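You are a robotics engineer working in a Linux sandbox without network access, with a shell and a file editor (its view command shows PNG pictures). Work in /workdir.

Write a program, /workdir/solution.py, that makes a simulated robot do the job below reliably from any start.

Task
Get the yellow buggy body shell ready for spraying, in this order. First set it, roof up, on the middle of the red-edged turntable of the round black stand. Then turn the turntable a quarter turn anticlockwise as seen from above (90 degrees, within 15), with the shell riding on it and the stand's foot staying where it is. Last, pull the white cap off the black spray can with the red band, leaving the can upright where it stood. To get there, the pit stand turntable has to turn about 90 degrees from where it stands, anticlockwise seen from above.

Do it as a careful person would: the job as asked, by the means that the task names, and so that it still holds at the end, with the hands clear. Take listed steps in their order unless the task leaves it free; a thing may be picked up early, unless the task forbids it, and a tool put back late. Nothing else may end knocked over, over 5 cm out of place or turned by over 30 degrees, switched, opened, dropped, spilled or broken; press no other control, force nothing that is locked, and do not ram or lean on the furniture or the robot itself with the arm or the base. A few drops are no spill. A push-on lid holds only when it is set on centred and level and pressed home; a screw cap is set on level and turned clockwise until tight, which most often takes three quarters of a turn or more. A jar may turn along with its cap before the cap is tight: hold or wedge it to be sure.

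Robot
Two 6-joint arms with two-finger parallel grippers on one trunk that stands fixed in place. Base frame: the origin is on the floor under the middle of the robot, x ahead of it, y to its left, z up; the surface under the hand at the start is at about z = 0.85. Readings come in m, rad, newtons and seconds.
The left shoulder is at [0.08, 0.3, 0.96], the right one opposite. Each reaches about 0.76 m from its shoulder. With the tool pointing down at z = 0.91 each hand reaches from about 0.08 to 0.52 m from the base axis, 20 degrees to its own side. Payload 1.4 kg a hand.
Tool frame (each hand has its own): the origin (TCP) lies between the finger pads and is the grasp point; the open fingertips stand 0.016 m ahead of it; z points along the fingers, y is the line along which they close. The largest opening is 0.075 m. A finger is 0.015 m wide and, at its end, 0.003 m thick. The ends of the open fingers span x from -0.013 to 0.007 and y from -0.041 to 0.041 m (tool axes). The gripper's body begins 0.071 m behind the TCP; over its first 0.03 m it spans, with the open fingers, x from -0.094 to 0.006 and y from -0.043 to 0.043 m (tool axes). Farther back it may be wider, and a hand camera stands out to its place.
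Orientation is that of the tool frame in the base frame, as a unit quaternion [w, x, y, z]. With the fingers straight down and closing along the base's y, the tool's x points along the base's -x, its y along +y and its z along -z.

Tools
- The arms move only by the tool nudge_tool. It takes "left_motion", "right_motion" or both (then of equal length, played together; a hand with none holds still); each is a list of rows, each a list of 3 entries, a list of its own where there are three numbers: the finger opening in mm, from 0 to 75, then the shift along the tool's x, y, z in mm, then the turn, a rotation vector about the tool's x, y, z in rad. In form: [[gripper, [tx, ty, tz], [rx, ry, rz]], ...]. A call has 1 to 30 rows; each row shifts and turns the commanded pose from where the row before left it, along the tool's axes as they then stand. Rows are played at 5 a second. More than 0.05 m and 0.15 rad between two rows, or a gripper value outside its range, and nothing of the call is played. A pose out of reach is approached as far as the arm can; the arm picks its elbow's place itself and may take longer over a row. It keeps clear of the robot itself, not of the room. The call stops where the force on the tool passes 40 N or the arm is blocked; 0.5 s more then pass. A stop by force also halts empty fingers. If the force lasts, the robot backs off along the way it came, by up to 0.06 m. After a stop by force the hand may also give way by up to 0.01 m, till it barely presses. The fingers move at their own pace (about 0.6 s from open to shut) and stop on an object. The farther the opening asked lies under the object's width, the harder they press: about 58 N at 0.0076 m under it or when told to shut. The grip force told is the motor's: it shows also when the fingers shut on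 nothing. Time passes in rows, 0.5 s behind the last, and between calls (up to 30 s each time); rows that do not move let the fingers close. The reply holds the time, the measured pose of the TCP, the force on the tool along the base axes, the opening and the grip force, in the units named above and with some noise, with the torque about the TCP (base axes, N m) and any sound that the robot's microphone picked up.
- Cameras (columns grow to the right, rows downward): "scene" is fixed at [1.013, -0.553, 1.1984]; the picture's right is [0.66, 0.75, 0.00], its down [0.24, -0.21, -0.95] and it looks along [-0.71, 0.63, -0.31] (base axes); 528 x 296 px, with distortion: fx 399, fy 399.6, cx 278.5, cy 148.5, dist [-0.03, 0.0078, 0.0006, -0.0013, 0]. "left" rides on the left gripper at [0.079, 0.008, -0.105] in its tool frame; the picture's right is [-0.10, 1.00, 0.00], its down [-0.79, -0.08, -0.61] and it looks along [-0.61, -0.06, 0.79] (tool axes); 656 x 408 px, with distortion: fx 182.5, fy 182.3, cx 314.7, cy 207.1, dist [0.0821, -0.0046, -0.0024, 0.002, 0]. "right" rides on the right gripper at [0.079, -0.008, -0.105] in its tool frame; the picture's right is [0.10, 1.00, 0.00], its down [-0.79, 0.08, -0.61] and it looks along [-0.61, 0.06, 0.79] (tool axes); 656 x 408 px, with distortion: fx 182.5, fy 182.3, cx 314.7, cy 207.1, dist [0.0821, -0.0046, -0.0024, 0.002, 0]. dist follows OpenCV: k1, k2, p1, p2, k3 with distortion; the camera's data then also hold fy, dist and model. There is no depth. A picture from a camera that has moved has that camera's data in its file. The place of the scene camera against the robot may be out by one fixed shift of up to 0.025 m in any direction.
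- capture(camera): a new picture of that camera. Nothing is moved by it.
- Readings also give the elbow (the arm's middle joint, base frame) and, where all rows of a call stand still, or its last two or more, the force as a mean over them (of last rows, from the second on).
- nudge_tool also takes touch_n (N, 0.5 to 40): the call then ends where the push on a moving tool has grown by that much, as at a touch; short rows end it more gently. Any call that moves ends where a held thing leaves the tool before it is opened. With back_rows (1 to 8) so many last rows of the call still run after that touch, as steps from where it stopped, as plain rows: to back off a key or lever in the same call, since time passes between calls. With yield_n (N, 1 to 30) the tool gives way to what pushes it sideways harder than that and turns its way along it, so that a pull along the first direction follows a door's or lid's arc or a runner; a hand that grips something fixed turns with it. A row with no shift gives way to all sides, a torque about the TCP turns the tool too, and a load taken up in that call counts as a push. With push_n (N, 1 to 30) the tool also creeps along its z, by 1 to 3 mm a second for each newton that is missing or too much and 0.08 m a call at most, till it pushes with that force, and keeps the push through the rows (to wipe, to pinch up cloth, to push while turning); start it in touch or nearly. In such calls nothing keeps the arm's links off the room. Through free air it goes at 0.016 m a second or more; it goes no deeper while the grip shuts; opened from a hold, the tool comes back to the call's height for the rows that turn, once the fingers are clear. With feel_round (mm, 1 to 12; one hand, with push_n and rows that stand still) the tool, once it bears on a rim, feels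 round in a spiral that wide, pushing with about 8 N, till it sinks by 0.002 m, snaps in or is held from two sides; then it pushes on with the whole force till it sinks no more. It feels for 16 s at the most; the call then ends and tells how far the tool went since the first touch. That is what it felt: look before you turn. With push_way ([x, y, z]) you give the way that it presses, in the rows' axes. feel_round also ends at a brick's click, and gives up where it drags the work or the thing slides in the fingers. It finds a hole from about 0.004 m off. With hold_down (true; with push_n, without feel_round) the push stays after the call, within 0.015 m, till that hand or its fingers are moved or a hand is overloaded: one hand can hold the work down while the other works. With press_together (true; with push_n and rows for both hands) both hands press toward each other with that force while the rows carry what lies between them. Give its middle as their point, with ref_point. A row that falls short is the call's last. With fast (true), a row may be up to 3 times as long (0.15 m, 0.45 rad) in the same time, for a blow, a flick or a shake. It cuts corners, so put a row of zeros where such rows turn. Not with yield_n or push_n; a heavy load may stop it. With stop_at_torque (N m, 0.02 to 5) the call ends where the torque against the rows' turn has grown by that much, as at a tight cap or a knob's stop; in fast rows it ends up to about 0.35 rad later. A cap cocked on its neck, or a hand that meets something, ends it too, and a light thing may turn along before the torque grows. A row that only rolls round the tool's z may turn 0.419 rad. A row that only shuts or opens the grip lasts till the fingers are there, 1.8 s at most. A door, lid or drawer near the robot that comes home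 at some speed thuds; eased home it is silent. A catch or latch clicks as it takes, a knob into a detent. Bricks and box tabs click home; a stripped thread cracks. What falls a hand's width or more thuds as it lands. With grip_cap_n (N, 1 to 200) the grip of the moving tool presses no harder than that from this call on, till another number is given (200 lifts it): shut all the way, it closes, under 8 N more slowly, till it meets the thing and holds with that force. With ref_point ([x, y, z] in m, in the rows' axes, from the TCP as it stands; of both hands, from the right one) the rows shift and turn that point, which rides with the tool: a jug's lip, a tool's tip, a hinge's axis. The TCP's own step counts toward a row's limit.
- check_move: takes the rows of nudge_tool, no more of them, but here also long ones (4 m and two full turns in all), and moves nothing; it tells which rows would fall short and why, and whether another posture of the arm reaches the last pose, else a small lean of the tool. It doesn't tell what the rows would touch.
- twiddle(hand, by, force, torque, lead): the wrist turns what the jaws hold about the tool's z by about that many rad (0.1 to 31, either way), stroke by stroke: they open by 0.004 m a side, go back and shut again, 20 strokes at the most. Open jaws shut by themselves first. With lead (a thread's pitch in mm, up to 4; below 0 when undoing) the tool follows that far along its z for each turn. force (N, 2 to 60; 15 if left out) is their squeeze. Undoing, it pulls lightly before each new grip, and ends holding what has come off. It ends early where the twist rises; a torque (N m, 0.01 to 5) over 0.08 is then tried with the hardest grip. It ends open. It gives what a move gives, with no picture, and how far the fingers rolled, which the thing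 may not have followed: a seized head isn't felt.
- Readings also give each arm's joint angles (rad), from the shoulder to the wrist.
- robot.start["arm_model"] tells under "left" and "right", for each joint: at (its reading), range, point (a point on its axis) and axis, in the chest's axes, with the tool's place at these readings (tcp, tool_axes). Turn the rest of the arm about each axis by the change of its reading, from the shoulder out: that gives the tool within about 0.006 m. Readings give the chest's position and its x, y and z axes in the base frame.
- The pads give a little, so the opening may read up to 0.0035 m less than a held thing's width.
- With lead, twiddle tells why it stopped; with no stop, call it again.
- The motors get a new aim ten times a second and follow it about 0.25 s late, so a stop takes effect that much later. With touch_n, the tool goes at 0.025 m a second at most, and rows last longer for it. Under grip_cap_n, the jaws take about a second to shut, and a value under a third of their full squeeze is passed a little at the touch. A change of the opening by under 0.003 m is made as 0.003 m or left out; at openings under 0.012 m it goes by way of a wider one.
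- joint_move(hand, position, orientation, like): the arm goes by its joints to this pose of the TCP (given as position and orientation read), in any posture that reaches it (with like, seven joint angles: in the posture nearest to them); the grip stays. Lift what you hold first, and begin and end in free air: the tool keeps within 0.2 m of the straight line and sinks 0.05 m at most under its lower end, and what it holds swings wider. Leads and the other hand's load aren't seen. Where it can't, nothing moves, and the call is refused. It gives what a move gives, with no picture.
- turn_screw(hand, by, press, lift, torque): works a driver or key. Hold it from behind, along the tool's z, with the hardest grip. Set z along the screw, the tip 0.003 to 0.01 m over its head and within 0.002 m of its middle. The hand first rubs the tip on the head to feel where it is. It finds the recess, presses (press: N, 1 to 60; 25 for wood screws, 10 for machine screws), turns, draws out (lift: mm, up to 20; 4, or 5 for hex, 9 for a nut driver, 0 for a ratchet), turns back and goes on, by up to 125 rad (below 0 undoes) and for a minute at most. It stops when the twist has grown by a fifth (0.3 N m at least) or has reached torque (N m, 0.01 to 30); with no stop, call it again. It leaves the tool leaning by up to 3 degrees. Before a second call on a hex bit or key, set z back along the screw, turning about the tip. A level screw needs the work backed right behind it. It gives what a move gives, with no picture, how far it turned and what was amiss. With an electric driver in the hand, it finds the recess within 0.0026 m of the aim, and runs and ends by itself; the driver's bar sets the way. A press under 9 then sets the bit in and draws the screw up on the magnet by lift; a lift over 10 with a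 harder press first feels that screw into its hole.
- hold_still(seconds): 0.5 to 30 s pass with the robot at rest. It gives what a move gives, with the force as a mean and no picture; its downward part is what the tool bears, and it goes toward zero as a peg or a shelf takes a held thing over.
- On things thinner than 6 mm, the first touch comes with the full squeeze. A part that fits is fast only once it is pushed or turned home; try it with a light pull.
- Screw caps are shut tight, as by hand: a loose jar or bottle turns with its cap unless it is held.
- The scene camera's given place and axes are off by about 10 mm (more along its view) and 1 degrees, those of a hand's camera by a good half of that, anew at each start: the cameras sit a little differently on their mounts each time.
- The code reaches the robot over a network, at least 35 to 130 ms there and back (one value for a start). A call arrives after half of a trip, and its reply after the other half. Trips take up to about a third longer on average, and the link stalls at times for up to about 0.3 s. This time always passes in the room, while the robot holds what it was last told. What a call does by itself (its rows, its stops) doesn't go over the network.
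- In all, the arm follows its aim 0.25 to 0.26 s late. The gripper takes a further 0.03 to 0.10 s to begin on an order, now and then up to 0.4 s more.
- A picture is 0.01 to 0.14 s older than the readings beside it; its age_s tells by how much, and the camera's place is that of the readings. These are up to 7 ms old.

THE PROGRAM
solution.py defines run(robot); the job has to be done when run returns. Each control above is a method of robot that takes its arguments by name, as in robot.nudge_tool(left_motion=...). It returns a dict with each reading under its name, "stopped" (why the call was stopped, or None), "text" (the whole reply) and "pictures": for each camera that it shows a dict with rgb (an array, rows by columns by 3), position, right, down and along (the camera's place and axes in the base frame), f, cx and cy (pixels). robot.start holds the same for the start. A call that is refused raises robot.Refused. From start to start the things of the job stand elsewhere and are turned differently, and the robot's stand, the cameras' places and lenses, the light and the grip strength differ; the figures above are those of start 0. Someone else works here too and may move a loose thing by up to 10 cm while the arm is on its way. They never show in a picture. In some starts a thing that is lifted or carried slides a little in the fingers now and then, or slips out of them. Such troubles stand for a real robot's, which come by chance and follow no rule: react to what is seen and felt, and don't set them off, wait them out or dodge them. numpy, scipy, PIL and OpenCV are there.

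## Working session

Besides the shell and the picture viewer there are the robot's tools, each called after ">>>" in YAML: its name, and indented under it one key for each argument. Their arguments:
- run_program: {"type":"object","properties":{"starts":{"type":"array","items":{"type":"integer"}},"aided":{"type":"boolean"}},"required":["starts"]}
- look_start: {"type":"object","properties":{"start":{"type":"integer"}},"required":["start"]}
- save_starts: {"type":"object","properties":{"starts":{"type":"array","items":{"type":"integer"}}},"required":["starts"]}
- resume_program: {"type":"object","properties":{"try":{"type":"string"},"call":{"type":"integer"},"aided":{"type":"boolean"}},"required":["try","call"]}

Start 0 reads:
time_s: 0.0
left_position: [0.398, 0.3028, 0.8853]
left_orientation: [0.002, 0.001, 1.0, 0.003]
left_force: [-0.4, -0.1, -0.1]
left_torque: [0.01, 0.0, -0.04]
left_opening: 0.0749
left_finger_force: 0.1
left_joint angles: [-0.005, 0.466, 0.0, 1.627, 1.044, 1.576, -0.005]
left_elbow: [0.1981, 0.3009, 1.196]
right_position: [0.3976, -0.2973, 0.8845]
right_orientation: [0.002, -0.004, 1.0, 0.003]
right_force: [-0.8, 1.1, -0.5]
right_torque: [0.0, 0.03, 0.0]
right_opening: 0.0749
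right_finger_force: 0.0
right_joint angles: [0.005, 0.468, 0.0, 1.628, 1.042, 1.564, -0.003]
right_elbow: [0.199, -0.2991, 1.1959]
chest position: [-0.0002, -0.0001, 0.9598]
chest axes: [[1.0, 0.0, 0.0], [0.0, 1.0, 0.0], [0.0, 0.0, 1.0]]
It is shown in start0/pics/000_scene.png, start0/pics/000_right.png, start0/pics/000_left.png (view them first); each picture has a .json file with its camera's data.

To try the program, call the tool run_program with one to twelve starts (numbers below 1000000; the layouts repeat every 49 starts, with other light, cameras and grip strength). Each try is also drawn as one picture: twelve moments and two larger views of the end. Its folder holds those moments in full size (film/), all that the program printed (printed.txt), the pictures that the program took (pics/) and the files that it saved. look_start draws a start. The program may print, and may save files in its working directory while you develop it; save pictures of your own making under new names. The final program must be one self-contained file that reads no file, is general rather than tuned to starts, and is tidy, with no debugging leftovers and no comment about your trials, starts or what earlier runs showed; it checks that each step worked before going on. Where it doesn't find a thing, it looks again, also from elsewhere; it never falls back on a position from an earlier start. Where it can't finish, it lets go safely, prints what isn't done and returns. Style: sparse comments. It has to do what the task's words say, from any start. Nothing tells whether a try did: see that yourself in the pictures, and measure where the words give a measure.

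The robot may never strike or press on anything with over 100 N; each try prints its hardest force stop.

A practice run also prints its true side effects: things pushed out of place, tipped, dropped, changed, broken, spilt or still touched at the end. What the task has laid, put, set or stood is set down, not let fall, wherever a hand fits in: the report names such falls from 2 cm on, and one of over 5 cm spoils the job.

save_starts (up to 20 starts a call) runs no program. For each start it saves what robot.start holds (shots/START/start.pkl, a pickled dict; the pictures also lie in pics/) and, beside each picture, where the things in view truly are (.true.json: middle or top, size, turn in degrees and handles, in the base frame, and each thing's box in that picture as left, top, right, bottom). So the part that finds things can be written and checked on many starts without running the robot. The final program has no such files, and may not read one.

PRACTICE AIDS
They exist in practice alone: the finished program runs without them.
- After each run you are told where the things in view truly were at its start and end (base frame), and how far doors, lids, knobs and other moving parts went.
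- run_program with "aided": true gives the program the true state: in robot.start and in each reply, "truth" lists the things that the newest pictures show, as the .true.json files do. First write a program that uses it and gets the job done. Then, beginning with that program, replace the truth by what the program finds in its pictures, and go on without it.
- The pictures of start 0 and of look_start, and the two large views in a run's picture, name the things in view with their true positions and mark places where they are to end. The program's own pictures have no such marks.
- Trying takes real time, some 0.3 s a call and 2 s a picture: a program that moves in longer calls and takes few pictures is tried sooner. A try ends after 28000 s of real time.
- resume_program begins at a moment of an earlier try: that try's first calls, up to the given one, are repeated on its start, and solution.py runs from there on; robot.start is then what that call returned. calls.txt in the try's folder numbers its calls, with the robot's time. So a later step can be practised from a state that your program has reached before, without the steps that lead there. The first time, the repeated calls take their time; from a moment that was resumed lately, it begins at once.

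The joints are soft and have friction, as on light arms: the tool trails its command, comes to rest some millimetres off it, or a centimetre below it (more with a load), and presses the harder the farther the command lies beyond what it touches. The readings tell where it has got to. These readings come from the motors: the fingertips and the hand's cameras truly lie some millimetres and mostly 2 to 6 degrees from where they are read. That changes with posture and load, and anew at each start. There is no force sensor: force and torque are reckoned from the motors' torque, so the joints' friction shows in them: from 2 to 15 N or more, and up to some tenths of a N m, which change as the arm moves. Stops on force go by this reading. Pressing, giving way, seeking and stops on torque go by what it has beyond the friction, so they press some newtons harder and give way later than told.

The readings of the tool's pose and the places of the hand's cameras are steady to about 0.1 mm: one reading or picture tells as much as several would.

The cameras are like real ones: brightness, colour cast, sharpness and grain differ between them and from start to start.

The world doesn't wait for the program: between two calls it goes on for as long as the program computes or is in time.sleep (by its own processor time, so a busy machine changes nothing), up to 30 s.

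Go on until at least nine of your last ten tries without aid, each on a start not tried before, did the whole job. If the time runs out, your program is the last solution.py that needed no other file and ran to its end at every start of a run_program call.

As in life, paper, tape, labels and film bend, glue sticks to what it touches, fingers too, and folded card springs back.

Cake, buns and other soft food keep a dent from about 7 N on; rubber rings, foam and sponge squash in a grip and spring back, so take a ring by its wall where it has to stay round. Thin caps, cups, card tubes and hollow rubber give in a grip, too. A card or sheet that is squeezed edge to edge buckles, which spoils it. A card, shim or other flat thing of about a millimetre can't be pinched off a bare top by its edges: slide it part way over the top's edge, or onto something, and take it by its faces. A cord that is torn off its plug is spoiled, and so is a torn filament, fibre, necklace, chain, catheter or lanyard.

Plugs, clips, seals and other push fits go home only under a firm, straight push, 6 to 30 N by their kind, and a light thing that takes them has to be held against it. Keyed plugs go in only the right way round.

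```bash
cd /workdir; ls -laR . | head -50; for f in start0/pics/*.json; do echo $f; cat $f; echo; done; nproc; free -g; python3 -c "import cv2, scipy, numpy; print(cv2.__version__, scipy.__version__, numpy.__version__)"
```

```text
.:
total 16
drwxr-xr-x  4 agent agent 4096 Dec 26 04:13 .
drwxr-xr-x 22 root  root  4096 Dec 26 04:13 ..
drwxr-xr-x  2 agent agent 4096 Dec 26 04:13 pics
drwxr-xr-x  3 agent agent 4096 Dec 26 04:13 start0

./pics:
total 8
drwxr-xr-x 2 agent agent 4096 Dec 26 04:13 .
drwxr-xr-x 4 agent agent 4096 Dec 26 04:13 ..

./start0:
total 12
drwxr-xr-x 3 agent agent 4096 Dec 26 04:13 .
drwxr-xr-x 4 agent agent 4096 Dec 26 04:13 ..
drwxr-xr-x 2 agent agent 4096 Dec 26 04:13 pics

./start0/pics:
total 1148
drwxr-xr-x 2 agent agent   4096 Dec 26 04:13 .
drwxr-xr-x 3 agent agent   4096 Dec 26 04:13 ..
-rw-r--r-- 1 agent agent    276 Jan  1  1970 000_left.json
-rw-r--r-- 1 agent agent 423248 Jan  1  1970 000_left.png
-rw-r--r-- 1 agent agent    276 Jan  1  1970 000_right.json
-rw-r--r-- 1 agent agent 467451 Jan  1  1970 000_right.png
-rw-r--r-- 1 agent agent    273 Jan  1  1970 000_scene.json
-rw-r--r-- 1 agent agent 255651 Jan  1  1970 000_scene.png
start0/pics/000_left.json
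{"position": [0.3183, 0.3096, 0.9895], "right": [0.0974, 0.9952, 0.0081], "down": [0.7836, -0.0816, 0.616], "along": [0.6137, -0.0536, -0.7878], "f": 182.5, "cx": 314.7, "cy": 207.1, "fy": 182.3, "dist": [0.0821, -0.0046, -0.0024, 0.002, 0], "model": "radial", "age_s": 0.055}
start0/pics/000_right.json
{"position": [0.3181, -0.3065, 0.9891], "right": [-0.1073, 0.9942, 0.0089], "down": [0.7842, 0.0792, 0.6155], "along": [0.6112, 0.073, -0.7881], "f": 182.5, "cx": 314.7, "cy": 207.1, "fy": 182.3, "dist": [0.0821, -0.0046, -0.0024, 0.002, 0], "model": "radial", "age_s": 0.024}
start0/pics/000_scene.json
{"position": [1.013, -0.553, 1.1984], "right": [0.6612, 0.7502, 0.0], "down": [0.2355, -0.2076, -0.9494], "along": [-0.7123, 0.6278, -0.3139], "f": 399.0, "cx": 278.5, "cy": 148.5, "fy": 399.6, "dist": [-0.03, 0.0078, 0.0006, -0.0013, 0], "model": "radial", "age_s": 0.078}
2
               total        used        free      shared  buff/cache   available
Mem:               3           0           3           0           0           3
Swap:              0           0           0
4.12.0 1.16.1 2.3.5
```

View /workdir/start0/pics/000_scene.png

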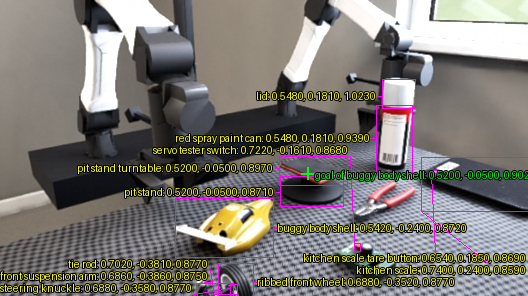

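View /workdir/start0/pics/000_right.png

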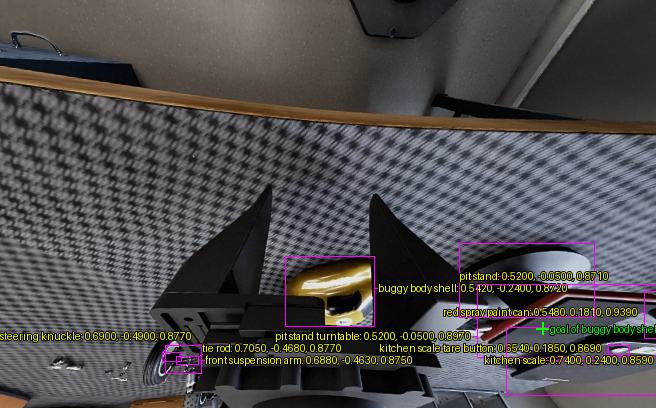

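View /workdir/start0/pics/000_left.png

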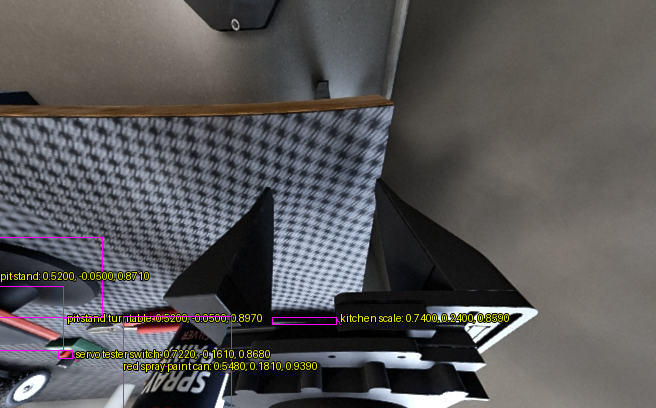

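>>> save_starts:
  starts: [0,1,2,3,4,5,6,7,8,9,10,11,12,13,14,15,16,17,18,19]

```text
shots/0: start.pkl, pics/000_scene.true.json, pics/000_right.true.json, pics/000_left.true.json
shots/1: start.pkl, pics/000_scene.true.json, pics/000_right.true.json, pics/000_left.true.json
shots/2: start.pkl, pics/000_scene.true.json, pics/000_right.true.json, pics/000_left.true.json
shots/3: start.pkl, pics/000_scene.true.json, pics/000_right.true.json, pics/000_left.true.json
shots/4: start.pkl, pics/000_scene.true.json, pics/000_right.true.json, pics/000_left.true.json
shots/5: start.pkl, pics/000_scene.true.json, pics/000_right.true.json, pics/000_left.true.json
shots/6: start.pkl, pics/000_scene.true.json, pics/000_right.true.json, pics/000_left.true.json
shots/7: start.pkl, pics/000_scene.true.json, pics/000_right.true.json, pics/000_left.true.json
shots/8: start.pkl, pics/000_scene.true.json, pics/000_right.true.json, pics/000_left.true.json
shots/9: start.pkl, pics/000_scene.true.json, pics/000_right.true.json, pics/000_left.true.json
shots/10: start.pkl, pics/000_scene.true.json, pics/000_right.true.json, pics/000_left.true.json
shots/11: start.pkl, pics/000_scene.true.json, pics/000_right.true.json, pics/000_left.true.json
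shots/12: start.pkl, pics/000_scene.true.json, pics/000_right.true.json, pics/000_left.true.json
shots/13: start.pkl, pics/000_scene.true.json, pics/000_right.true.json, pics/000_left.true.json
shots/14: start.pkl, pics/000_scene.true.json, pics/000_right.true.json, pics/000_left.true.json
shots/15: start.pkl, pics/000_scene.true.json, pics/000_right.true.json, pics/000_left.true.json
shots/16: start.pkl, pics/000_scene.true.json, pics/000_right.true.json, pics/000_left.true.json
shots/17: start.pkl, pics/000_scene.true.json, pics/000_right.true.json, pics/000_left.true.json
shots/18: start.pkl, pics/000_scene.true.json, pics/000_right.true.json, pics/000_left.true.json
shots/19: start.pkl, pics/000_scene.true.json, pics/000_right.true.json, pics/000_left.true.json
```

>>> look_start:
  start: 1

```text
time_s: 0.0
left_position: [0.3935, 0.2973, 0.888]
left_orientation: [-0.008, 0.005, 1.0, -0.003]
left_force: [-0.2, 0.0, 0.0]
left_torque: [-0.04, -0.02, 0.0]
left_opening: 0.0749
left_finger_force: 0.0
left_joint angles: [0.005, 0.464, 0.0, 1.62, 1.072, 1.566, -0.003]
left_elbow: [0.198, 0.2991, 1.1958]
right_position: [0.3976, -0.3006, 0.8843]
right_orientation: [0.001, -0.001, 1.0, 0.003]
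right_force: [-1.3, 0.0, -0.6]
right_torque: [0.01, 0.0, 0.03]
right_opening: 0.0749
right_finger_force: 0.0
right_joint angles: [-0.003, 0.468, 0.0, 1.628, 1.044, 1.566, -0.005]
right_elbow: [0.199, -0.3011, 1.1959]
chest position: [0.0001, -0.0001, 0.9599]
chest axes: [[1.0, 0.0, 0.0], [0.0, 1.0, 0.0], [0.0, 0.0, 1.0]]
pictures: runs/002_start1/pics/000_scene.png, runs/002_start1/pics/000_right.png, runs/002_start1/pics/000_left.png
```

```bash
cd /workdir; ls shots/0 shots/0/pics; python3 -c "
import json,pickle
print(json.dumps(json.load(open('shots/0/pics/000_scene.true.json')),indent=None))
s=pickle.load(open('shots/0/start.pkl','rb'))
for k,v in s.items():
    if k!='pictures': print(k,':',v)
for k,v in s['pictures'].items(): print(k,{a:(b if a!='rgb' else b.shape) for a,b in v.items()})
"
```

```text
shots/0:
pics
start.pkl

shots/0/pics:
000_left.json
000_left.png
000_left.true.json
000_right.json
000_right.png
000_right.true.json
000_scene.json
000_scene.png
000_scene.true.json
{"time_s": 0.0, "things": [{"name": "buggy body shell", "centre": [0.542, -0.24, 0.872], "size": [0.098, 0.207, 0.044], "yaw": -157.0, "tilt": 0, "foot_top_z": [0.85, 0.895], "box": [175, 198, 273, 257]}, {"name": "pit stand top", "top": [0.52, -0.05, 0.902], "size": [0.07, 0.104], "yaw": -90.0}, {"name": "pit stand turntable", "centre": [0.52, -0.05, 0.897], "handles": [[0.468, -0.05, 0.897]], "moves": "turns", "axis": [0.0, 0.0, 1.0], "pivot": [0.52, -0.05, 0.85], "now": -0.0, "shut_open": [0.0, 360.0], "box": [279, 156, 347, 185]}, {"name": "red spray paint can", "centre": [0.548, 0.181, 0.939], "size": [0.066, 0.066, 0.179], "yaw": -96.0, "tilt": 0, "foot_top_z": [0.85, 1.029], "box": [376, 105, 412, 173]}, {"name": "lid", "centre": [0.548, 0.181, 1.023], "size": [0.066, 0.066, 0.051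], "yaw": -96.0, "tilt": 0, "foot_top_z": [0.997, 1.049], "box": [382, 79, 415, 108]}, {"name": "pit stand", "centre": [0.52, -0.05, 0.871], "size": [0.124, 0.124, 0.042], "yaw": -90.0, "tilt": 0, "foot_top_z": [0.85, 0.892], "box": [280, 176, 343, 206]}, {"name": "kitchen scale tare button", "centre": [0.654, 0.185, 0.869], "handles": [[0.654, 0.185, 0.871]], "moves": "slides", "axis": [0.0, 0.0, -1.0], "now": -0.0, "shut_open": [0.0, 0.002], "box": [431, 170, 440, 174]}, {"name": "ribbed front wheel", "centre": [0.688, -0.352, 0.877], "size": [0.055, 0.055, 0.016], "yaw": -3.0, "tilt": 87, "foot_top_z": [0.85, 0.905], "box": [218, 263, 253, 307]}, {"name": "steering knuckle", "centre": [0.688, -0.358, 0.877], "moves": "turns", "axis": [0.0, 0.0, 1.0], "pivot": [0.688, -0.358, 0.877], "now": -0.0, "shut_open": [-25.0, 25.0], "box": [230, 284, 237, 301]}, {"name": "front suspension arm", "centre": [0.686, -0.386, 0.875], "moves": "turns", "axis": [0.98, 0.03, -0.2], "pivot": [0.683, -0.407, 0.868], "now": -0.1, "shut_open": [-2.0, 11.0], "box": [197, 283, 233, 307]}, {"name": "tie rod", "centre": [0.702, -0.381, 0.877], "moves": "slides", "axis": [-0.03, 1.0, 0.0], "now": -0.0, "shut_open": [-0.007, 0.007], "box": [214, 294, 237, 307]}, {"name": "front suspension arm", "centre": [0.688, -0.463, 0.875], "moves": "turns", "axis": [-0.98, -0.03, 0.2], "pivot": [0.684, -0.443, 0.868], "now": -0.1, "shut_open": [-2.0, 11.0]}, {"name": "kitchen scale", "centre": [0.74, 0.24, 0.859], "size": [0.17, 0.22, 0.018], "yaw": -90.0, "tilt": 0, "foot_top_z": [0.85, 0.868], "box": [421, 157, 557, 211]}, {"name": "steering knuckle", "centre": [0.69, -0.49, 0.877], "moves": "turns", "axis": [0.0, 0.0, 1.0], "pivot": [0.69, -0.49, 0.877], "now": -0.0, "shut_open": [-25.0, 25.0]}, {"name":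 "servo tester switch", "centre": [0.722, -0.161, 0.868], "handles": [[0.722, -0.161, 0.869]], "moves": "slides", "axis": [0.0, -1.0, 0.0], "now": 0.0, "shut_open": [0.0, 0.008], "box": [354, 243, 360, 251]}, {"name": "tie rod", "centre": [0.705, -0.468, 0.877], "moves": "slides", "axis": [-0.03, 1.0, 0.0], "now": -0.0, "shut_open": [-0.007, 0.007]}]}
stopped : None
text : time_s: 0.0
left_position: [0.398, 0.3028, 0.8853]
left_orientation: [0.002, 0.001, 1.0, 0.003]
left_force: [-0.4, -0.1, -0.1]
left_torque: [0.01, 0.0, -0.04]
left_opening: 0.0749
left_finger_force: 0.1
left_joint angles: [-0.005, 0.466, 0.0, 1.627, 1.044, 1.576, -0.005]
left_elbow: [0.1981, 0.3009, 1.196]
right_position: [0.3976, -0.2973, 0.8845]
right_orientation: [0.002, -0.004, 1.0, 0.003]
right_force: [-0.8, 1.1, -0.5]
right_torque: [0.0, 0.03, 0.0]
right_opening: 0.0749
right_finger_force: 0.0
right_joint angles: [0.005, 0.468, 0.0, 1.628, 1.042, 1.564, -0.003]
right_elbow: [0.199, -0.2991, 1.1959]
chest position: [-0.0002, -0.0001, 0.9598]
chest axes: [[1.0, 0.0, 0.0], [0.0, 1.0, 0.0], [0.0, 0.0, 1.0]]
time_s : 0.0
left_position : [0.398, 0.3028, 0.8853]
left_orientation : [0.002, 0.001, 1.0, 0.003]
left_force : [-0.4, -0.1, -0.1]
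left_torque : [0.01, 0.0, -0.04]
left_opening : 0.0749
left_finger_force : 0.1
left_joint angles : [-0.005, 0.466, 0.0, 1.627, 1.044, 1.576, -0.005]
left_elbow : [0.1981, 0.3009, 1.196]
right_position : [0.3976, -0.2973, 0.8845]
right_orientation : [0.002, -0.004, 1.0, 0.003]
right_force : [-0.8, 1.1, -0.5]
right_torque : [0.0, 0.03, 0.0]
right_opening : 0.0749
right_finger_force : 0.0
right_joint angles : [0.005, 0.468, 0.0, 1.628, 1.042, 1.564, -0.003]
right_elbow : [0.199, -0.2991, 1.1959]
chest position : [-0.0002, -0.0001, 0.9598]
chest axes : [[1.0, 0.0, 0.0], [0.0, 1.0, 0.0], [0.0, 0.0, 1.0]]
arm_model : {'left': {'at': [-0.00471, 0.46548, 0.0, 1.62665, 1.04458, 1.57656, -0.00593], 'range': [[-2.58309, 3.01942], [-1.53589, 2.05949], [0.0, 0.0], [0.03491, 3.05433], [-1.53589, 1.53589], [0.03491, 3.10669], [-2.05949, 2.05949]], 'point': [[0.06, 0.3, -0.0409], [0.08, 0.3001, 0.0], [0.08, 0.3001, 0.0], [0.1985, 0.3006, 0.2359], [0.4408, 0.3018, 0.166], [0.4807, 0.302, 0.0922], [0.4414, 0.302, 0.0567]], 'axis': [[0.0, 0.0, -1.0], [-0.0048, 1.0, 0.0], [0.0, 0.0, 0.0], [-0.0048, 1.0, 0.0], [-0.0048, 1.0, 0.0], [1.0, 0.0048, 0.005], [-0.005, -0.0058, 1.0]], 'slides': [False, False, False, False, False, False, False], 'tcp': [0.398, 0.3028, -0.0746], 'tool_axes': [[-1.0, 0.0012, -0.005], [0.0012, 1.0, 0.0058], [0.005, 0.0058, -1.0]]}, 'right': {'at': [0.00454, 0.46775, 0.0, 1.62804, 1.04266, 1.56294, -0.00419], 'range': [[-2.58309, 3.01942], [-1.53589, 2.05949], [0.0, 0.0], [0.03491, 3.05433], [-1.53589, 1.53589], [0.03491, 3.10669], [-2.05949, 2.05949]], 'point': [[0.06, -0.3, -0.0409], [0.08, -0.2999, 0.0], [0.08, -0.2999, 0.0], [0.199, -0.2994, 0.2356], [0.4411, -0.2983, 0.1648], [0.4808, -0.2981, 0.0909], [0.4414, -0.298, 0.0555]], 'axis': [[0.0, 0.0, 1.0], [-0.0045, 1.0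, 0.0], [0.0, 0.0, 0.0], [-0.0045, 1.0, 0.0], [-0.0045, 1.0, 0.0], [-1.0, -0.0045, -0.0032], [0.0032, 0.0078, -1.0]], 'slides': [False, False, False, False, False, False, False], 'tcp': [0.3979, -0.2974, -0.0756], 'tool_axes': [[-1.0, -0.0086, -0.0032], [-0.0086, 0.9999, 0.0078], [0.0032, 0.0078, -1.0]]}}
scene {'position': array([ 1.013 , -0.553 ,  1.1984]), 'right': array([0.6612, 0.7502, 0.    ]), 'down': array([ 0.2355, -0.2076, -0.9494]), 'along': array([-0.7123,  0.6278, -0.3139]), 'f': 399.0, 'cx': 278.5, 'cy': 148.5, 'fy': 399.6, 'dist': array([-0.03  ,  0.0078,  0.0006, -0.0013,  0.    ]), 'model': 'radial', 'age_s': 0.078, 'rgb': (296, 528, 3)}
right {'position': array([ 0.3181, -0.3065,  0.9891]), 'right': array([-0.1073,  0.9942,  0.0089]), 'down': array([0.7842, 0.0792, 0.6155]), 'along': array([ 0.6112,  0.073 , -0.7881]), 'f': 182.5, 'cx': 314.7, 'cy': 207.1, 'fy': 182.3, 'dist': array([ 0.0821, -0.0046, -0.0024,  0.002 ,  0.    ]), 'model': 'radial', 'age_s': 0.024, 'rgb': (408, 656, 3)}
left {'position': array([0.3183, 0.3096, 0.9895]), 'right': array([0.0974, 0.9952, 0.0081]), 'down': array([ 0.7836, -0.0816,  0.616 ]), 'along': array([ 0.6137, -0.0536, -0.7878]), 'f': 182.5, 'cx': 314.7, 'cy': 207.1, 'fy': 182.3, 'dist': array([ 0.0821, -0.0046, -0.0024,  0.002 ,  0.    ]), 'model': 'radial', 'age_s': 0.055, 'rgb': (408, 656, 3)}
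```

```bash
cd /workdir; mkdir -p v; python3 -c "
import pickle,numpy as np,cv2
for g in range(2):
    ims=[]
    for i in range(g*9,g*9+9):
        s=pickle.load(open(f'shots/{i}/start.pkl','rb'))
        im=s['pictures']['scene']['rgb'][...,::-1].copy()
        print(i,im.shape,s['pictures']['scene']['position'])
        im=cv2.resize(im,(528,296))
        cv2.putText(im,str(i),(5,20),0,0.7,(0,0,255),2)
        ims.append(im)
    cv2.imwrite(f'v/m{g}.png',np.vstack([np.hstack(ims[r*3:r*3+3]) for r in range(3)]))
"
```

```text
0 (296, 528, 3) [ 1.013  -0.553   1.1984]
1 (296, 528, 3) [ 0.6526 -1.1792  1.3372]
2 (296, 528, 3) [ 1.0209 -0.3458  1.3023]
3 (296, 528, 3) [1.0455 0.4912 1.2566]
4 (296, 528, 3) [ 0.7882 -0.7716  1.2426]
5 (296, 528, 3) [ 1.0133 -0.606   1.1788]
6 (296, 528, 3) [0.9836 0.4374 1.3468]
7 (296, 528, 3) [0.9647 0.4457 1.3442]
8 (296, 528, 3) [ 0.6018 -1.5761  1.6117]
9 (296, 528, 3) [ 0.8463 -0.6326  1.3561]
10 (296, 528, 3) [ 0.9813 -0.5628  1.2692]
11 (296, 528, 3) [1.0944 0.2835 1.2415]
12 (296, 528, 3) [0.9541 0.5196 1.2445]
13 (296, 528, 3) [ 1.0415 -0.1828  1.3459]
14 (296, 528, 3) [ 0.8122 -0.781   1.3492]
15 (296, 528, 3) [ 0.7946 -0.6839  1.3505]
16 (296, 528, 3) [ 0.9176 -1.1694  1.2726]
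17 (296, 528, 3) [ 1.0264 -0.6486  1.1743]
```

View /workdir/v/m0.png

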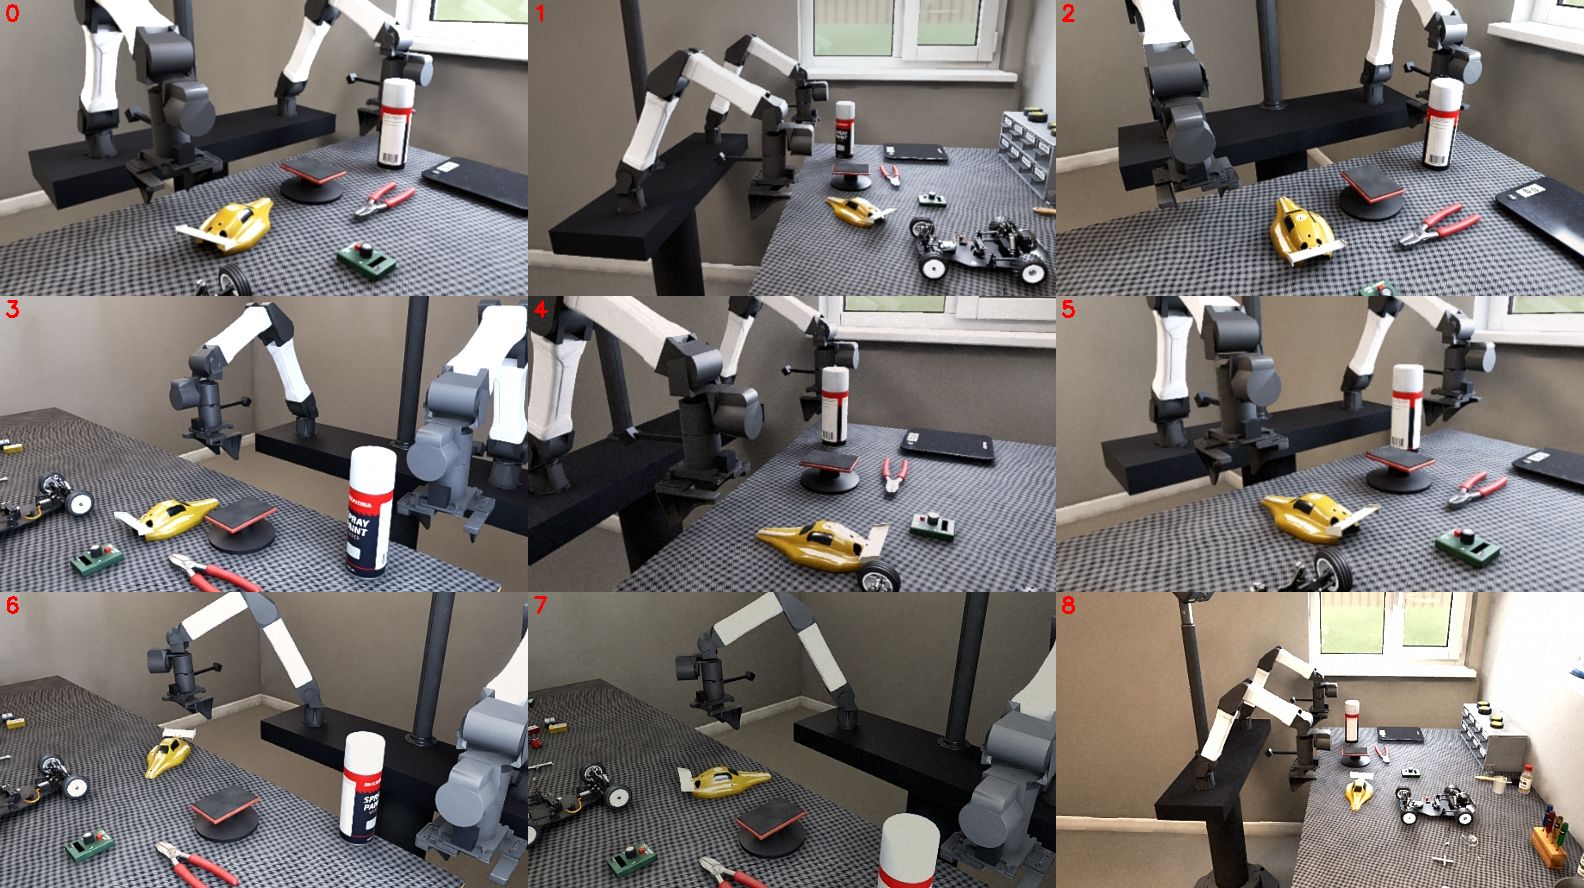

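View /workdir/v/m1.png

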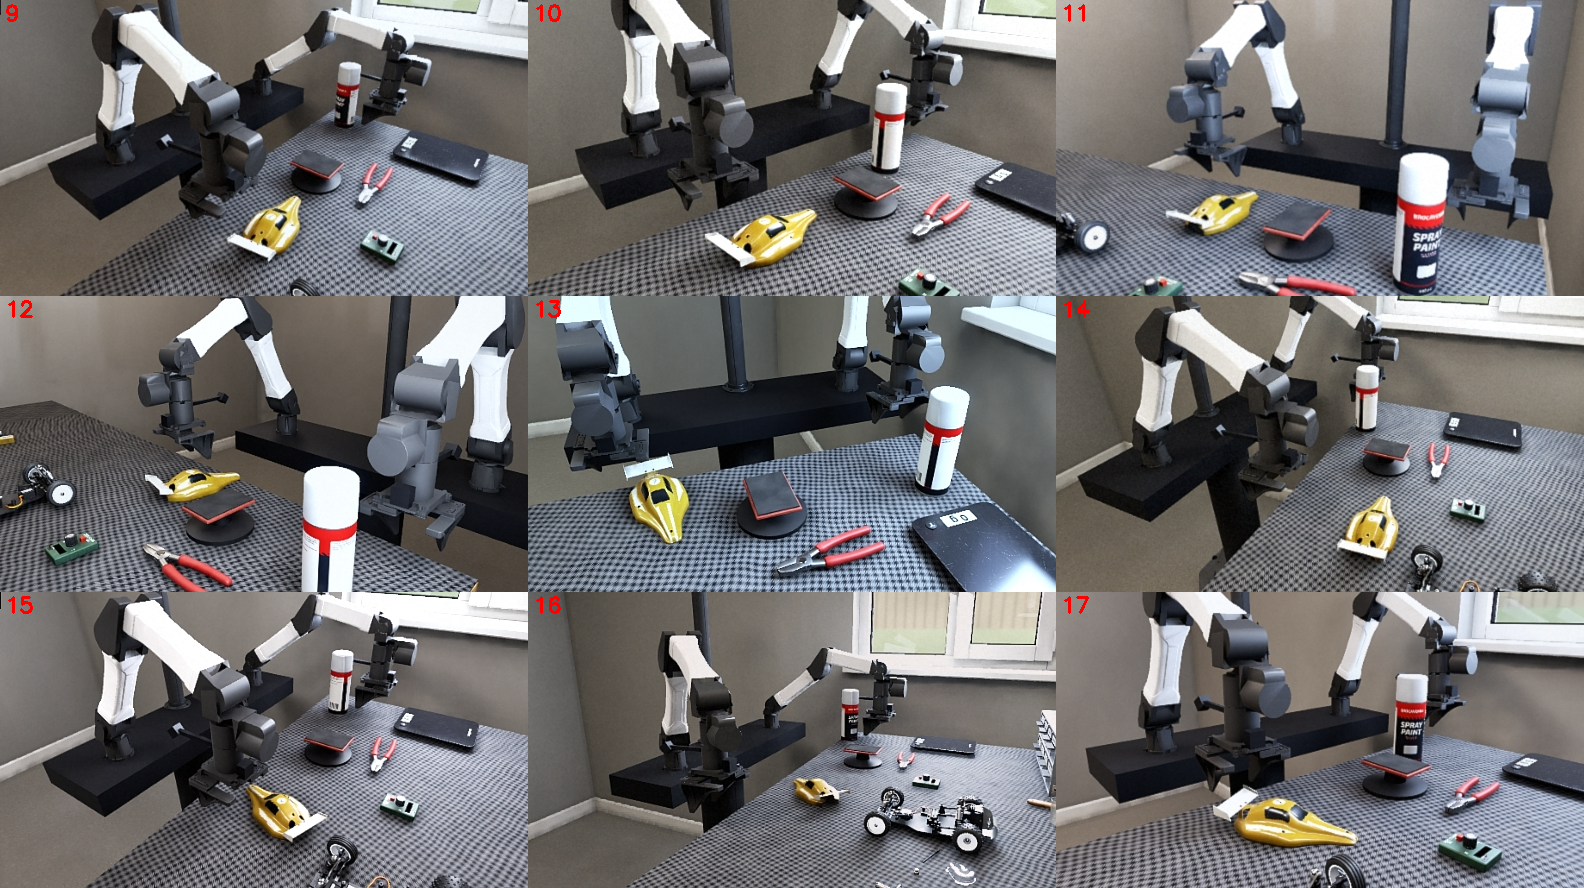

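>>> save_starts:
  starts: [20,21,22,23,24,25,26,27,28,29,30,31,32,33,34,35,36,37,38,39]

```text
shots/20: start.pkl, pics/000_scene.true.json, pics/000_right.true.json, pics/000_left.true.json
shots/21: start.pkl, pics/000_scene.true.json, pics/000_right.true.json, pics/000_left.true.json
shots/22: start.pkl, pics/000_scene.true.json, pics/000_right.true.json, pics/000_left.true.json
shots/23: start.pkl, pics/000_scene.true.json, pics/000_right.true.json, pics/000_left.true.json
shots/24: start.pkl, pics/000_scene.true.json, pics/000_right.true.json, pics/000_left.true.json
shots/25: start.pkl, pics/000_scene.true.json, pics/000_right.true.json, pics/000_left.true.json
shots/26: start.pkl, pics/000_scene.true.json, pics/000_right.true.json, pics/000_left.true.json
shots/27: start.pkl, pics/000_scene.true.json, pics/000_right.true.json, pics/000_left.true.json
shots/28: start.pkl, pics/000_scene.true.json, pics/000_right.true.json, pics/000_left.true.json
shots/29: start.pkl, pics/000_scene.true.json, pics/000_right.true.json, pics/000_left.true.json
shots/30: start.pkl, pics/000_scene.true.json, pics/000_right.true.json, pics/000_left.true.json
shots/31: start.pkl, pics/000_scene.true.json, pics/000_right.true.json, pics/000_left.true.json
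shots/32: start.pkl, pics/000_scene.true.json, pics/000_right.true.json, pics/000_left.true.json
shots/33: start.pkl, pics/000_scene.true.json, pics/000_right.true.json, pics/000_left.true.json
shots/34: start.pkl, pics/000_scene.true.json, pics/000_right.true.json, pics/000_left.true.json
shots/35: start.pkl, pics/000_scene.true.json, pics/000_right.true.json, pics/000_left.true.json
shots/36: start.pkl, pics/000_scene.true.json, pics/000_right.true.json, pics/000_left.true.json
shots/37: start.pkl, pics/000_scene.true.json, pics/000_right.true.json, pics/000_left.true.json
shots/38: start.pkl, pics/000_scene.true.json, pics/000_right.true.json, pics/000_left.true.json
shots/39: start.pkl, pics/000_scene.true.json, pics/000_right.true.json, pics/000_left.true.json
```

>>> save_starts:
  starts: [40,41,42,43,44,45,46,47,48,49,50,51,52,53,54,55,56,57,58,59]

```text
shots/40: start.pkl, pics/000_scene.true.json, pics/000_right.true.json, pics/000_left.true.json
shots/41: start.pkl, pics/000_scene.true.json, pics/000_right.true.json, pics/000_left.true.json
shots/42: start.pkl, pics/000_scene.true.json, pics/000_right.true.json, pics/000_left.true.json
shots/43: start.pkl, pics/000_scene.true.json, pics/000_right.true.json, pics/000_left.true.json
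shots/44: start.pkl, pics/000_scene.true.json, pics/000_right.true.json, pics/000_left.true.json
shots/45: start.pkl, pics/000_scene.true.json, pics/000_right.true.json, pics/000_left.true.json
shots/46: start.pkl, pics/000_scene.true.json, pics/000_right.true.json, pics/000_left.true.json
shots/47: start.pkl, pics/000_scene.true.json, pics/000_right.true.json, pics/000_left.true.json
shots/48: start.pkl, pics/000_scene.true.json, pics/000_right.true.json, pics/000_left.true.json
shots/49: start.pkl, pics/000_scene.true.json, pics/000_right.true.json, pics/000_left.true.json
shots/50: start.pkl, pics/000_scene.true.json, pics/000_right.true.json, pics/000_left.true.json
shots/51: start.pkl, pics/000_scene.true.json, pics/000_right.true.json, pics/000_left.true.json
shots/52: start.pkl, pics/000_scene.true.json, pics/000_right.true.json, pics/000_left.true.json
shots/53: start.pkl, pics/000_scene.true.json, pics/000_right.true.json, pics/000_left.true.json
shots/54: start.pkl, pics/000_scene.true.json, pics/000_right.true.json, pics/000_left.true.json
shots/55: start.pkl, pics/000_scene.true.json, pics/000_right.true.json, pics/000_left.true.json
shots/56: start.pkl, pics/000_scene.true.json, pics/000_right.true.json, pics/000_left.true.json
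shots/57: start.pkl, pics/000_scene.true.json, pics/000_right.true.json, pics/000_left.true.json
shots/58: start.pkl, pics/000_scene.true.json, pics/000_right.true.json, pics/000_left.true.json
shots/59: start.pkl, pics/000_scene.true.json, pics/000_right.true.json, pics/000_left.true.json
```

```bash
cd /workdir; python3 -c "
import json,pickle,numpy as np
for i in range(60):
    T={}
    for c in ['scene','left','right']:
        for t in json.load(open(f'shots/{i}/pics/000_{c}.true.json'))['things']:
            T.setdefault(t['name'],t)
    s=pickle.load(open(f'shots/{i}/start.pkl','rb'))
    g=lambda n,k:T[n][k] if n in T and k in T[n] else None
    print(i,'sh',g('buggy body shell','centre'),g('buggy body shell','yaw'),'st',g('pit stand top','top'),g('pit stand top','yaw'),'can',g('red spray paint can','centre'),'L',np.round(s['left_position'],2),'R',np.round(s['right_position'],2),'ch',round(s['chest position'][2],3))
"
```

```text
0 sh [0.542, -0.24, 0.872] -157.0 st [0.52, -0.05, 0.902] -90.0 can [0.548, 0.181, 0.939] L [0.4  0.3  0.89] R [ 0.4  -0.3   0.88] ch 0.96
1 sh [0.635, -0.245, 0.872] -134.0 st [0.62, -0.05, 0.902] -90.0 can [0.589, 0.192, 0.939] L [0.39 0.3  0.89] R [ 0.4  -0.3   0.88] ch 0.96
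2 sh [0.538, -0.158, 0.872] -94.0 st [0.52, 0.0, 0.902] -90.0 can [0.468, 0.209, 0.939] L [0.31 0.3  0.88] R [ 0.4  -0.3   0.88] ch 0.96
3 sh [0.669, -0.139, 0.872] -89.0 st [0.62, 0.0, 0.902] -90.0 can [0.554, 0.221, 0.939] L [0.4  0.3  0.89] R [ 0.4  -0.3   0.88] ch 0.96
4 sh [0.627, -0.279, 0.872] -90.0 st [0.57, -0.05, 0.902] -90.0 can [0.511, 0.163, 0.939] L [0.4  0.3  0.88] R [ 0.4  -0.3   0.88] ch 0.96
5 sh [0.58, -0.271, 0.872] -82.0 st [0.57, -0.05, 0.902] -90.0 can [0.465, 0.091, 0.939] L [0.4  0.3  0.89] R [ 0.4  -0.3   0.88] ch 0.96
6 sh [0.503, -0.426, 0.872] 125.0 st [0.57, -0.1, 0.902] -90.0 can [0.426, 0.104, 0.939] L [0.4  0.3  0.89] R [ 0.28 -0.58  0.89] ch 0.96
7 sh [0.521, -0.271, 0.872] -114.0 st [0.57, -0.05, 0.902] -90.0 can [0.605, 0.251, 0.939] L [0.4  0.3  0.89] R [ 0.34 -0.53  0.89] ch 0.96
8 sh [0.631, -0.327, 0.872] -7.0 st [0.62, -0.05, 0.902] -90.0 can [0.603, 0.161, 0.939] L [0.4  0.3  0.89] R [ 0.4  -0.3   0.88] ch 0.96
9 sh [0.542, -0.242, 0.872] -170.0 st [0.52, -0.05, 0.902] -90.0 can [0.437, 0.255, 0.939] L [0.5  0.3  0.88] R [ 0.4  -0.3   0.88] ch 0.96
10 sh [0.544, -0.255, 0.872] -172.0 st [0.57, -0.05, 0.902] -90.0 can [0.501, 0.094, 0.939] L [0.4  0.3  0.89] R [ 0.4  -0.3   0.88] ch 0.96
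11 sh [0.537, -0.189, 0.872] -92.0 st [0.57, 0.0, 0.902] -90.0 can [0.602, 0.213, 0.939] L [0.4  0.3  0.89] R [ 0.4  -0.3   0.88] ch 0.96
12 sh [0.495, -0.169, 0.872] -100.0 st [0.57, 0.0, 0.902] -90.0 can [0.615, 0.275, 0.939] L [0.4  0.3  0.88] R [ 0.4  -0.3   0.88] ch 0.96
13 sh [0.432, -0.235, 0.872] 100.0 st [0.52, -0.05, 0.902] -90.0 can [0.545, 0.263, 0.939] L [0.31 0.3  0.89] R [ 0.31 -0.3   0.88] ch 0.96
14 sh [0.671, -0.292, 0.872] -175.0 st [0.62, -0.05, 0.902] -90.0 can [0.501, 0.116, 0.939] L [0.4  0.3  0.89] R [ 0.4  -0.3   0.88] ch 0.96
15 sh [0.524, -0.259, 0.872] -110.0 st [0.52, 0.0, 0.902] -90.0 can [0.439, 0.251, 0.939] L [0.5  0.3  0.89] R [ 0.4  -0.3   0.88] ch 0.96
16 sh [0.529, -0.297, 0.872] -127.0 st [0.57, 0.0, 0.902] -90.0 can [0.437, 0.255, 0.939] L [0.5  0.3  0.89] R [ 0.35 -0.51  0.89] ch 0.96
17 sh [0.57, -0.301, 0.872] 118.0 st [0.57, -0.05, 0.902] -90.0 can [0.506, 0.076, 0.939] L [0.39 0.3  0.89] R [ 0.4  -0.3   0.88] ch 0.96
18 sh [0.63, -0.175, 0.872] 50.0 st [0.62, 0.1, 0.902] -90.0 can [0.501, 0.294, 0.939] L [0.31 0.3  0.89] R [ 0.4  -0.3   0.88] ch 0.96
19 sh [0.542, -0.251, 0.872] -95.0 st [0.57, -0.05, 0.902] -90.0 can [0.591, 0.084, 0.939] L [0.4  0.3  0.89] R [ 0.4  -0.3   0.88] ch 0.96
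20 sh [0.584, -0.406, 0.872] 117.0 st [0.57, -0.05, 0.902] -90.0 can [0.501, 0.246, 0.939] L [0.31 0.3  0.88] R [ 0.32 -0.54  0.89] ch 0.96
21 sh [0.55, -0.249, 0.872] 177.0 st [0.57, -0.05, 0.902] -90.0 can [0.499, 0.082, 0.939] L [0.39 0.3  0.89] R [ 0.4  -0.3   0.88] ch 0.96
22 sh [0.567, -0.354, 0.872] 135.0 st [0.62, 0.0, 0.902] -90.0 can [0.522, 0.157, 0.939] L [0.4  0.3  0.89] R [ 0.33 -0.54  0.89] ch 0.96
23 sh [0.606, -0.337, 0.872] 26.0 st [0.57, -0.1, 0.902] -90.0 can [0.449, 0.116, 0.939] L [0.4  0.3  0.89] R [ 0.4  -0.3   0.88] ch 0.96
24 sh [0.572, -0.371, 0.872] -107.0 st [0.62, -0.05, 0.902] -90.0 can [0.562, 0.207, 0.939] L [0.4  0.3  0.89] R [ 0.32 -0.54  0.89] ch 0.96
25 sh [0.562, -0.216, 0.872] 104.0 st [0.57, -0.05, 0.902] -90.0 can [0.618, 0.242, 0.939] L [0.4  0.3  0.89] R [ 0.4  -0.3   0.89] ch 0.96
26 sh [0.56, -0.306, 0.872] -156.0 st [0.62, -0.1, 0.902] -90.0 can [0.637, 0.104, 0.939] L [0.4  0.3  0.88] R [ 0.4  -0.3   0.88] ch 0.96
27 sh [0.48, -0.265, 0.872] -112.0 st [0.52, -0.05, 0.902] -90.0 can [0.416, 0.213, 0.939] L [0.5  0.3  0.89] R [ 0.33 -0.53  0.89] ch 0.96
28 sh [0.511, -0.24, 0.872] 21.0 st [0.57, -0.05, 0.902] -90.0 can [0.435, 0.121, 0.939] L [0.4  0.3  0.88] R [ 0.4  -0.3   0.88] ch 0.96
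29 sh [0.552, -0.366, 0.872] 142.0 st [0.57, -0.05, 0.902] -90.0 can [0.599, 0.102, 0.939] L [0.4  0.3  0.89] R [ 0.31 -0.56  0.89] ch 0.96
30 sh [0.558, -0.29, 0.872] -46.0 st [0.57, 0.0, 0.902] -90.0 can [0.457, 0.181, 0.939] L [0.4  0.3  0.89] R [ 0.34 -0.53  0.89] ch 0.96
31 sh [0.552, -0.363, 0.872] -121.0 st [0.57, 0.0, 0.902] -90.0 can [0.476, 0.252, 0.939] L [0.38 0.41 0.89] R [ 0.34 -0.52  0.89] ch 0.96
32 sh [0.498, -0.417, 0.872] 160.0 st [0.52, -0.1, 0.902] -90.0 can [0.564, 0.172, 0.939] L [0.4  0.3  0.88] R [ 0.3  -0.57  0.89] ch 0.96
33 sh [0.541, -0.284, 0.872] -18.0 st [0.62, -0.05, 0.902] -90.0 can [0.602, 0.267, 0.939] L [0.4  0.3  0.88] R [ 0.34 -0.52  0.89] ch 0.96
34 sh [0.559, -0.302, 0.872] -161.0 st [0.62, -0.1, 0.902] -90.0 can [0.535, 0.159, 0.939] L [0.4  0.3  0.89] R [ 0.31 -0.56  0.89] ch 0.96
35 sh [0.639, -0.268, 0.872] 46.0 st [0.62, -0.05, 0.902] -90.0 can [0.587, 0.081, 0.939] L [0.4  0.3  0.89] R [ 0.4  -0.3   0.88] ch 0.96
36 sh [0.479, -0.268, 0.872] -153.0 st [0.57, -0.05, 0.902] -90.0 can [0.574, 0.246, 0.939] L [0.4  0.3  0.89] R [ 0.34 -0.53  0.89] ch 0.96
37 sh [0.478, -0.258, 0.872] 6.0 st [0.57, -0.05, 0.902] -90.0 can [0.481, 0.243, 0.939] L [0.31 0.3  0.88] R [ 0.4  -0.3   0.88] ch 0.96
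38 sh [0.566, -0.258, 0.872] -3.0 st [0.57, -0.05, 0.902] -90.0 can [0.446, 0.222, 0.939] L [0.31 0.3  0.88] R [ 0.4  -0.3   0.88] ch 0.96
39 sh [0.411, -0.358, 0.872] -158.0 st [0.52, -0.05, 0.902] -90.0 can [0.379, 0.168, 0.939] L [0.4  0.3  0.89] R [ 0.31 -0.55  0.89] ch 0.96
40 sh [0.593, -0.458, 0.872] -43.0 st [0.62, -0.1, 0.902] -90.0 can [0.629, 0.095, 0.939] L [0.4  0.3  0.89] R [ 0.29 -0.57  0.89] ch 0.96
41 sh [0.631, -0.315, 0.872] -149.0 st [0.62, -0.1, 0.902] -90.0 can [0.584, 0.042, 0.939] L [0.4  0.3  0.89] R [ 0.4  -0.3   0.88] ch 0.96
42 sh [0.571, -0.324, 0.872] -4.0 st [0.57, -0.1, 0.902] -90.0 can [0.605, 0.153, 0.939] L [0.4  0.3  0.89] R [ 0.31 -0.56  0.89] ch 0.96
43 sh [0.545, -0.308, 0.872] -59.0 st [0.62, -0.1, 0.902] -90.0 can [0.539, 0.11, 0.939] L [0.4  0.3  0.88] R [ 0.3  -0.56  0.89] ch 0.96
44 sh [0.579, -0.311, 0.872] 43.0 st [0.57, -0.1, 0.902] -90.0 can [0.551, 0.097, 0.939] L [0.39 0.3  0.89] R [ 0.3  -0.56  0.89] ch 0.96
45 sh [0.556, -0.329, 0.872] 82.0 st [0.62, -0.05, 0.902] -90.0 can [0.568, 0.268, 0.939] L [0.31 0.3  0.88] R [ 0.34 -0.53  0.89] ch 0.96
46 sh [0.604, -0.329, 0.872] 70.0 st [0.62, -0.05, 0.902] -90.0 can [0.495, 0.119, 0.939] L [0.4  0.3  0.89] R [ 0.31 -0.55  0.89] ch 0.96
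47 sh [0.524, -0.35, 0.872] 165.0 st [0.57, -0.1, 0.902] -90.0 can [0.516, 0.113, 0.939] L [0.39 0.3  0.89] R [ 0.3  -0.57  0.89] ch 0.96
48 sh [0.596, -0.289, 0.872] 175.0 st [0.57, -0.05, 0.902] -90.0 can [0.502, 0.197, 0.939] L [0.39 0.3  0.89] R [ 0.4  -0.3   0.88] ch 0.96
49 sh [0.542, -0.24, 0.872] -157.0 st [0.52, -0.05, 0.902] -90.0 can [0.548, 0.181, 0.939] L [0.4  0.3  0.89] R [ 0.4  -0.3   0.88] ch 0.96
50 sh [0.635, -0.245, 0.872] -134.0 st [0.62, -0.05, 0.902] -90.0 can [0.589, 0.192, 0.939] L [0.39 0.3  0.89] R [ 0.4  -0.3   0.88] ch 0.96
51 sh [0.538, -0.158, 0.872] -94.0 st [0.52, 0.0, 0.902] -90.0 can [0.468, 0.209, 0.939] L [0.31 0.3  0.89] R [ 0.4  -0.3   0.89] ch 0.96
52 sh [0.669, -0.139, 0.872] -89.0 st [0.62, 0.0, 0.902] -90.0 can [0.554, 0.221, 0.939] L [0.4  0.3  0.89] R [ 0.4  -0.3   0.89] ch 0.96
53 sh [0.627, -0.279, 0.872] -90.0 st [0.57, -0.05, 0.902] -90.0 can [0.511, 0.163, 0.939] L [0.4  0.3  0.88] R [ 0.4  -0.3   0.88] ch 0.96
54 sh [0.58, -0.271, 0.872] -82.0 st [0.57, -0.05, 0.902] -90.0 can [0.465, 0.091, 0.939] L [0.4  0.3  0.89] R [ 0.4  -0.3   0.88] ch 0.96
55 sh [0.503, -0.426, 0.872] 125.0 st [0.57, -0.1, 0.902] -90.0 can [0.426, 0.104, 0.939] L [0.4  0.3  0.89] R [ 0.28 -0.58  0.89] ch 0.96
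56 sh [0.521, -0.271, 0.872] -114.0 st [0.57, -0.05, 0.902] -90.0 can [0.605, 0.251, 0.939] L [0.4  0.3  0.89] R [ 0.34 -0.53  0.89] ch 0.96
57 sh [0.631, -0.327, 0.872] -7.0 st [0.62, -0.05, 0.902] -90.0 can [0.603, 0.161, 0.939] L [0.4  0.3  0.89] R [ 0.4  -0.3   0.88] ch 0.96
58 sh [0.542, -0.242, 0.872] -170.0 st [0.52, -0.05, 0.902] -90.0 can [0.437, 0.255, 0.939] L [0.5  0.3  0.89] R [ 0.4  -0.3   0.88] ch 0.96
59 sh [0.544, -0.255, 0.872] -172.0 st [0.57, -0.05, 0.902] -90.0 can [0.501, 0.094, 0.939] L [0.4  0.3  0.89] R [ 0.4  -0.3   0.88] ch 0.96
```

```bash
cd /workdir; cat > crop.py <<'E'
import json,pickle,numpy as np,cv2,sys
def crops(name,cams,starts,size=260,pad=6):
    out=[]
    for i in starts:
        s=pickle.load(open(f'shots/{i}/start.pkl','rb'))
        for c in cams:
            for t in json.load(open(f'shots/{i}/pics/000_{c}.true.json'))['things']:
                if t['name']==name and 'box' in t:
                    l,tp,r,b=t['box']; im=s['pictures'][c]['rgb'][...,::-1]
                    w=max(r-l,b-tp)+2*pad; cx,cy=(l+r)/2,(tp+b)/2
                    M=np.array([[size/w,0,size/2-cx*size/w],[0,size/w,size/2-cy*size/w]])
                    o=cv2.warpAffine(im,M,(size,size),flags=cv2.INTER_CUBIC)
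                    cv2.putText(o,f'{i} {c}',(3,14),0,0.5,(0,0,255),1)
                    out.append((w,o))
    return out
if __name__=='__main__':
    o=crops('buggy body shell',['scene'],range(60),size=380)
    o.sort(key=lambda a:-a[0]); o=[a[1] for a in o[:12]]
    cv2.imwrite('v/a.png',np.vstack([np.hstack(o[r*4:r*4+4]) for r in range(3)]))
E
python3 crop.py
```

```text
(no output)
```

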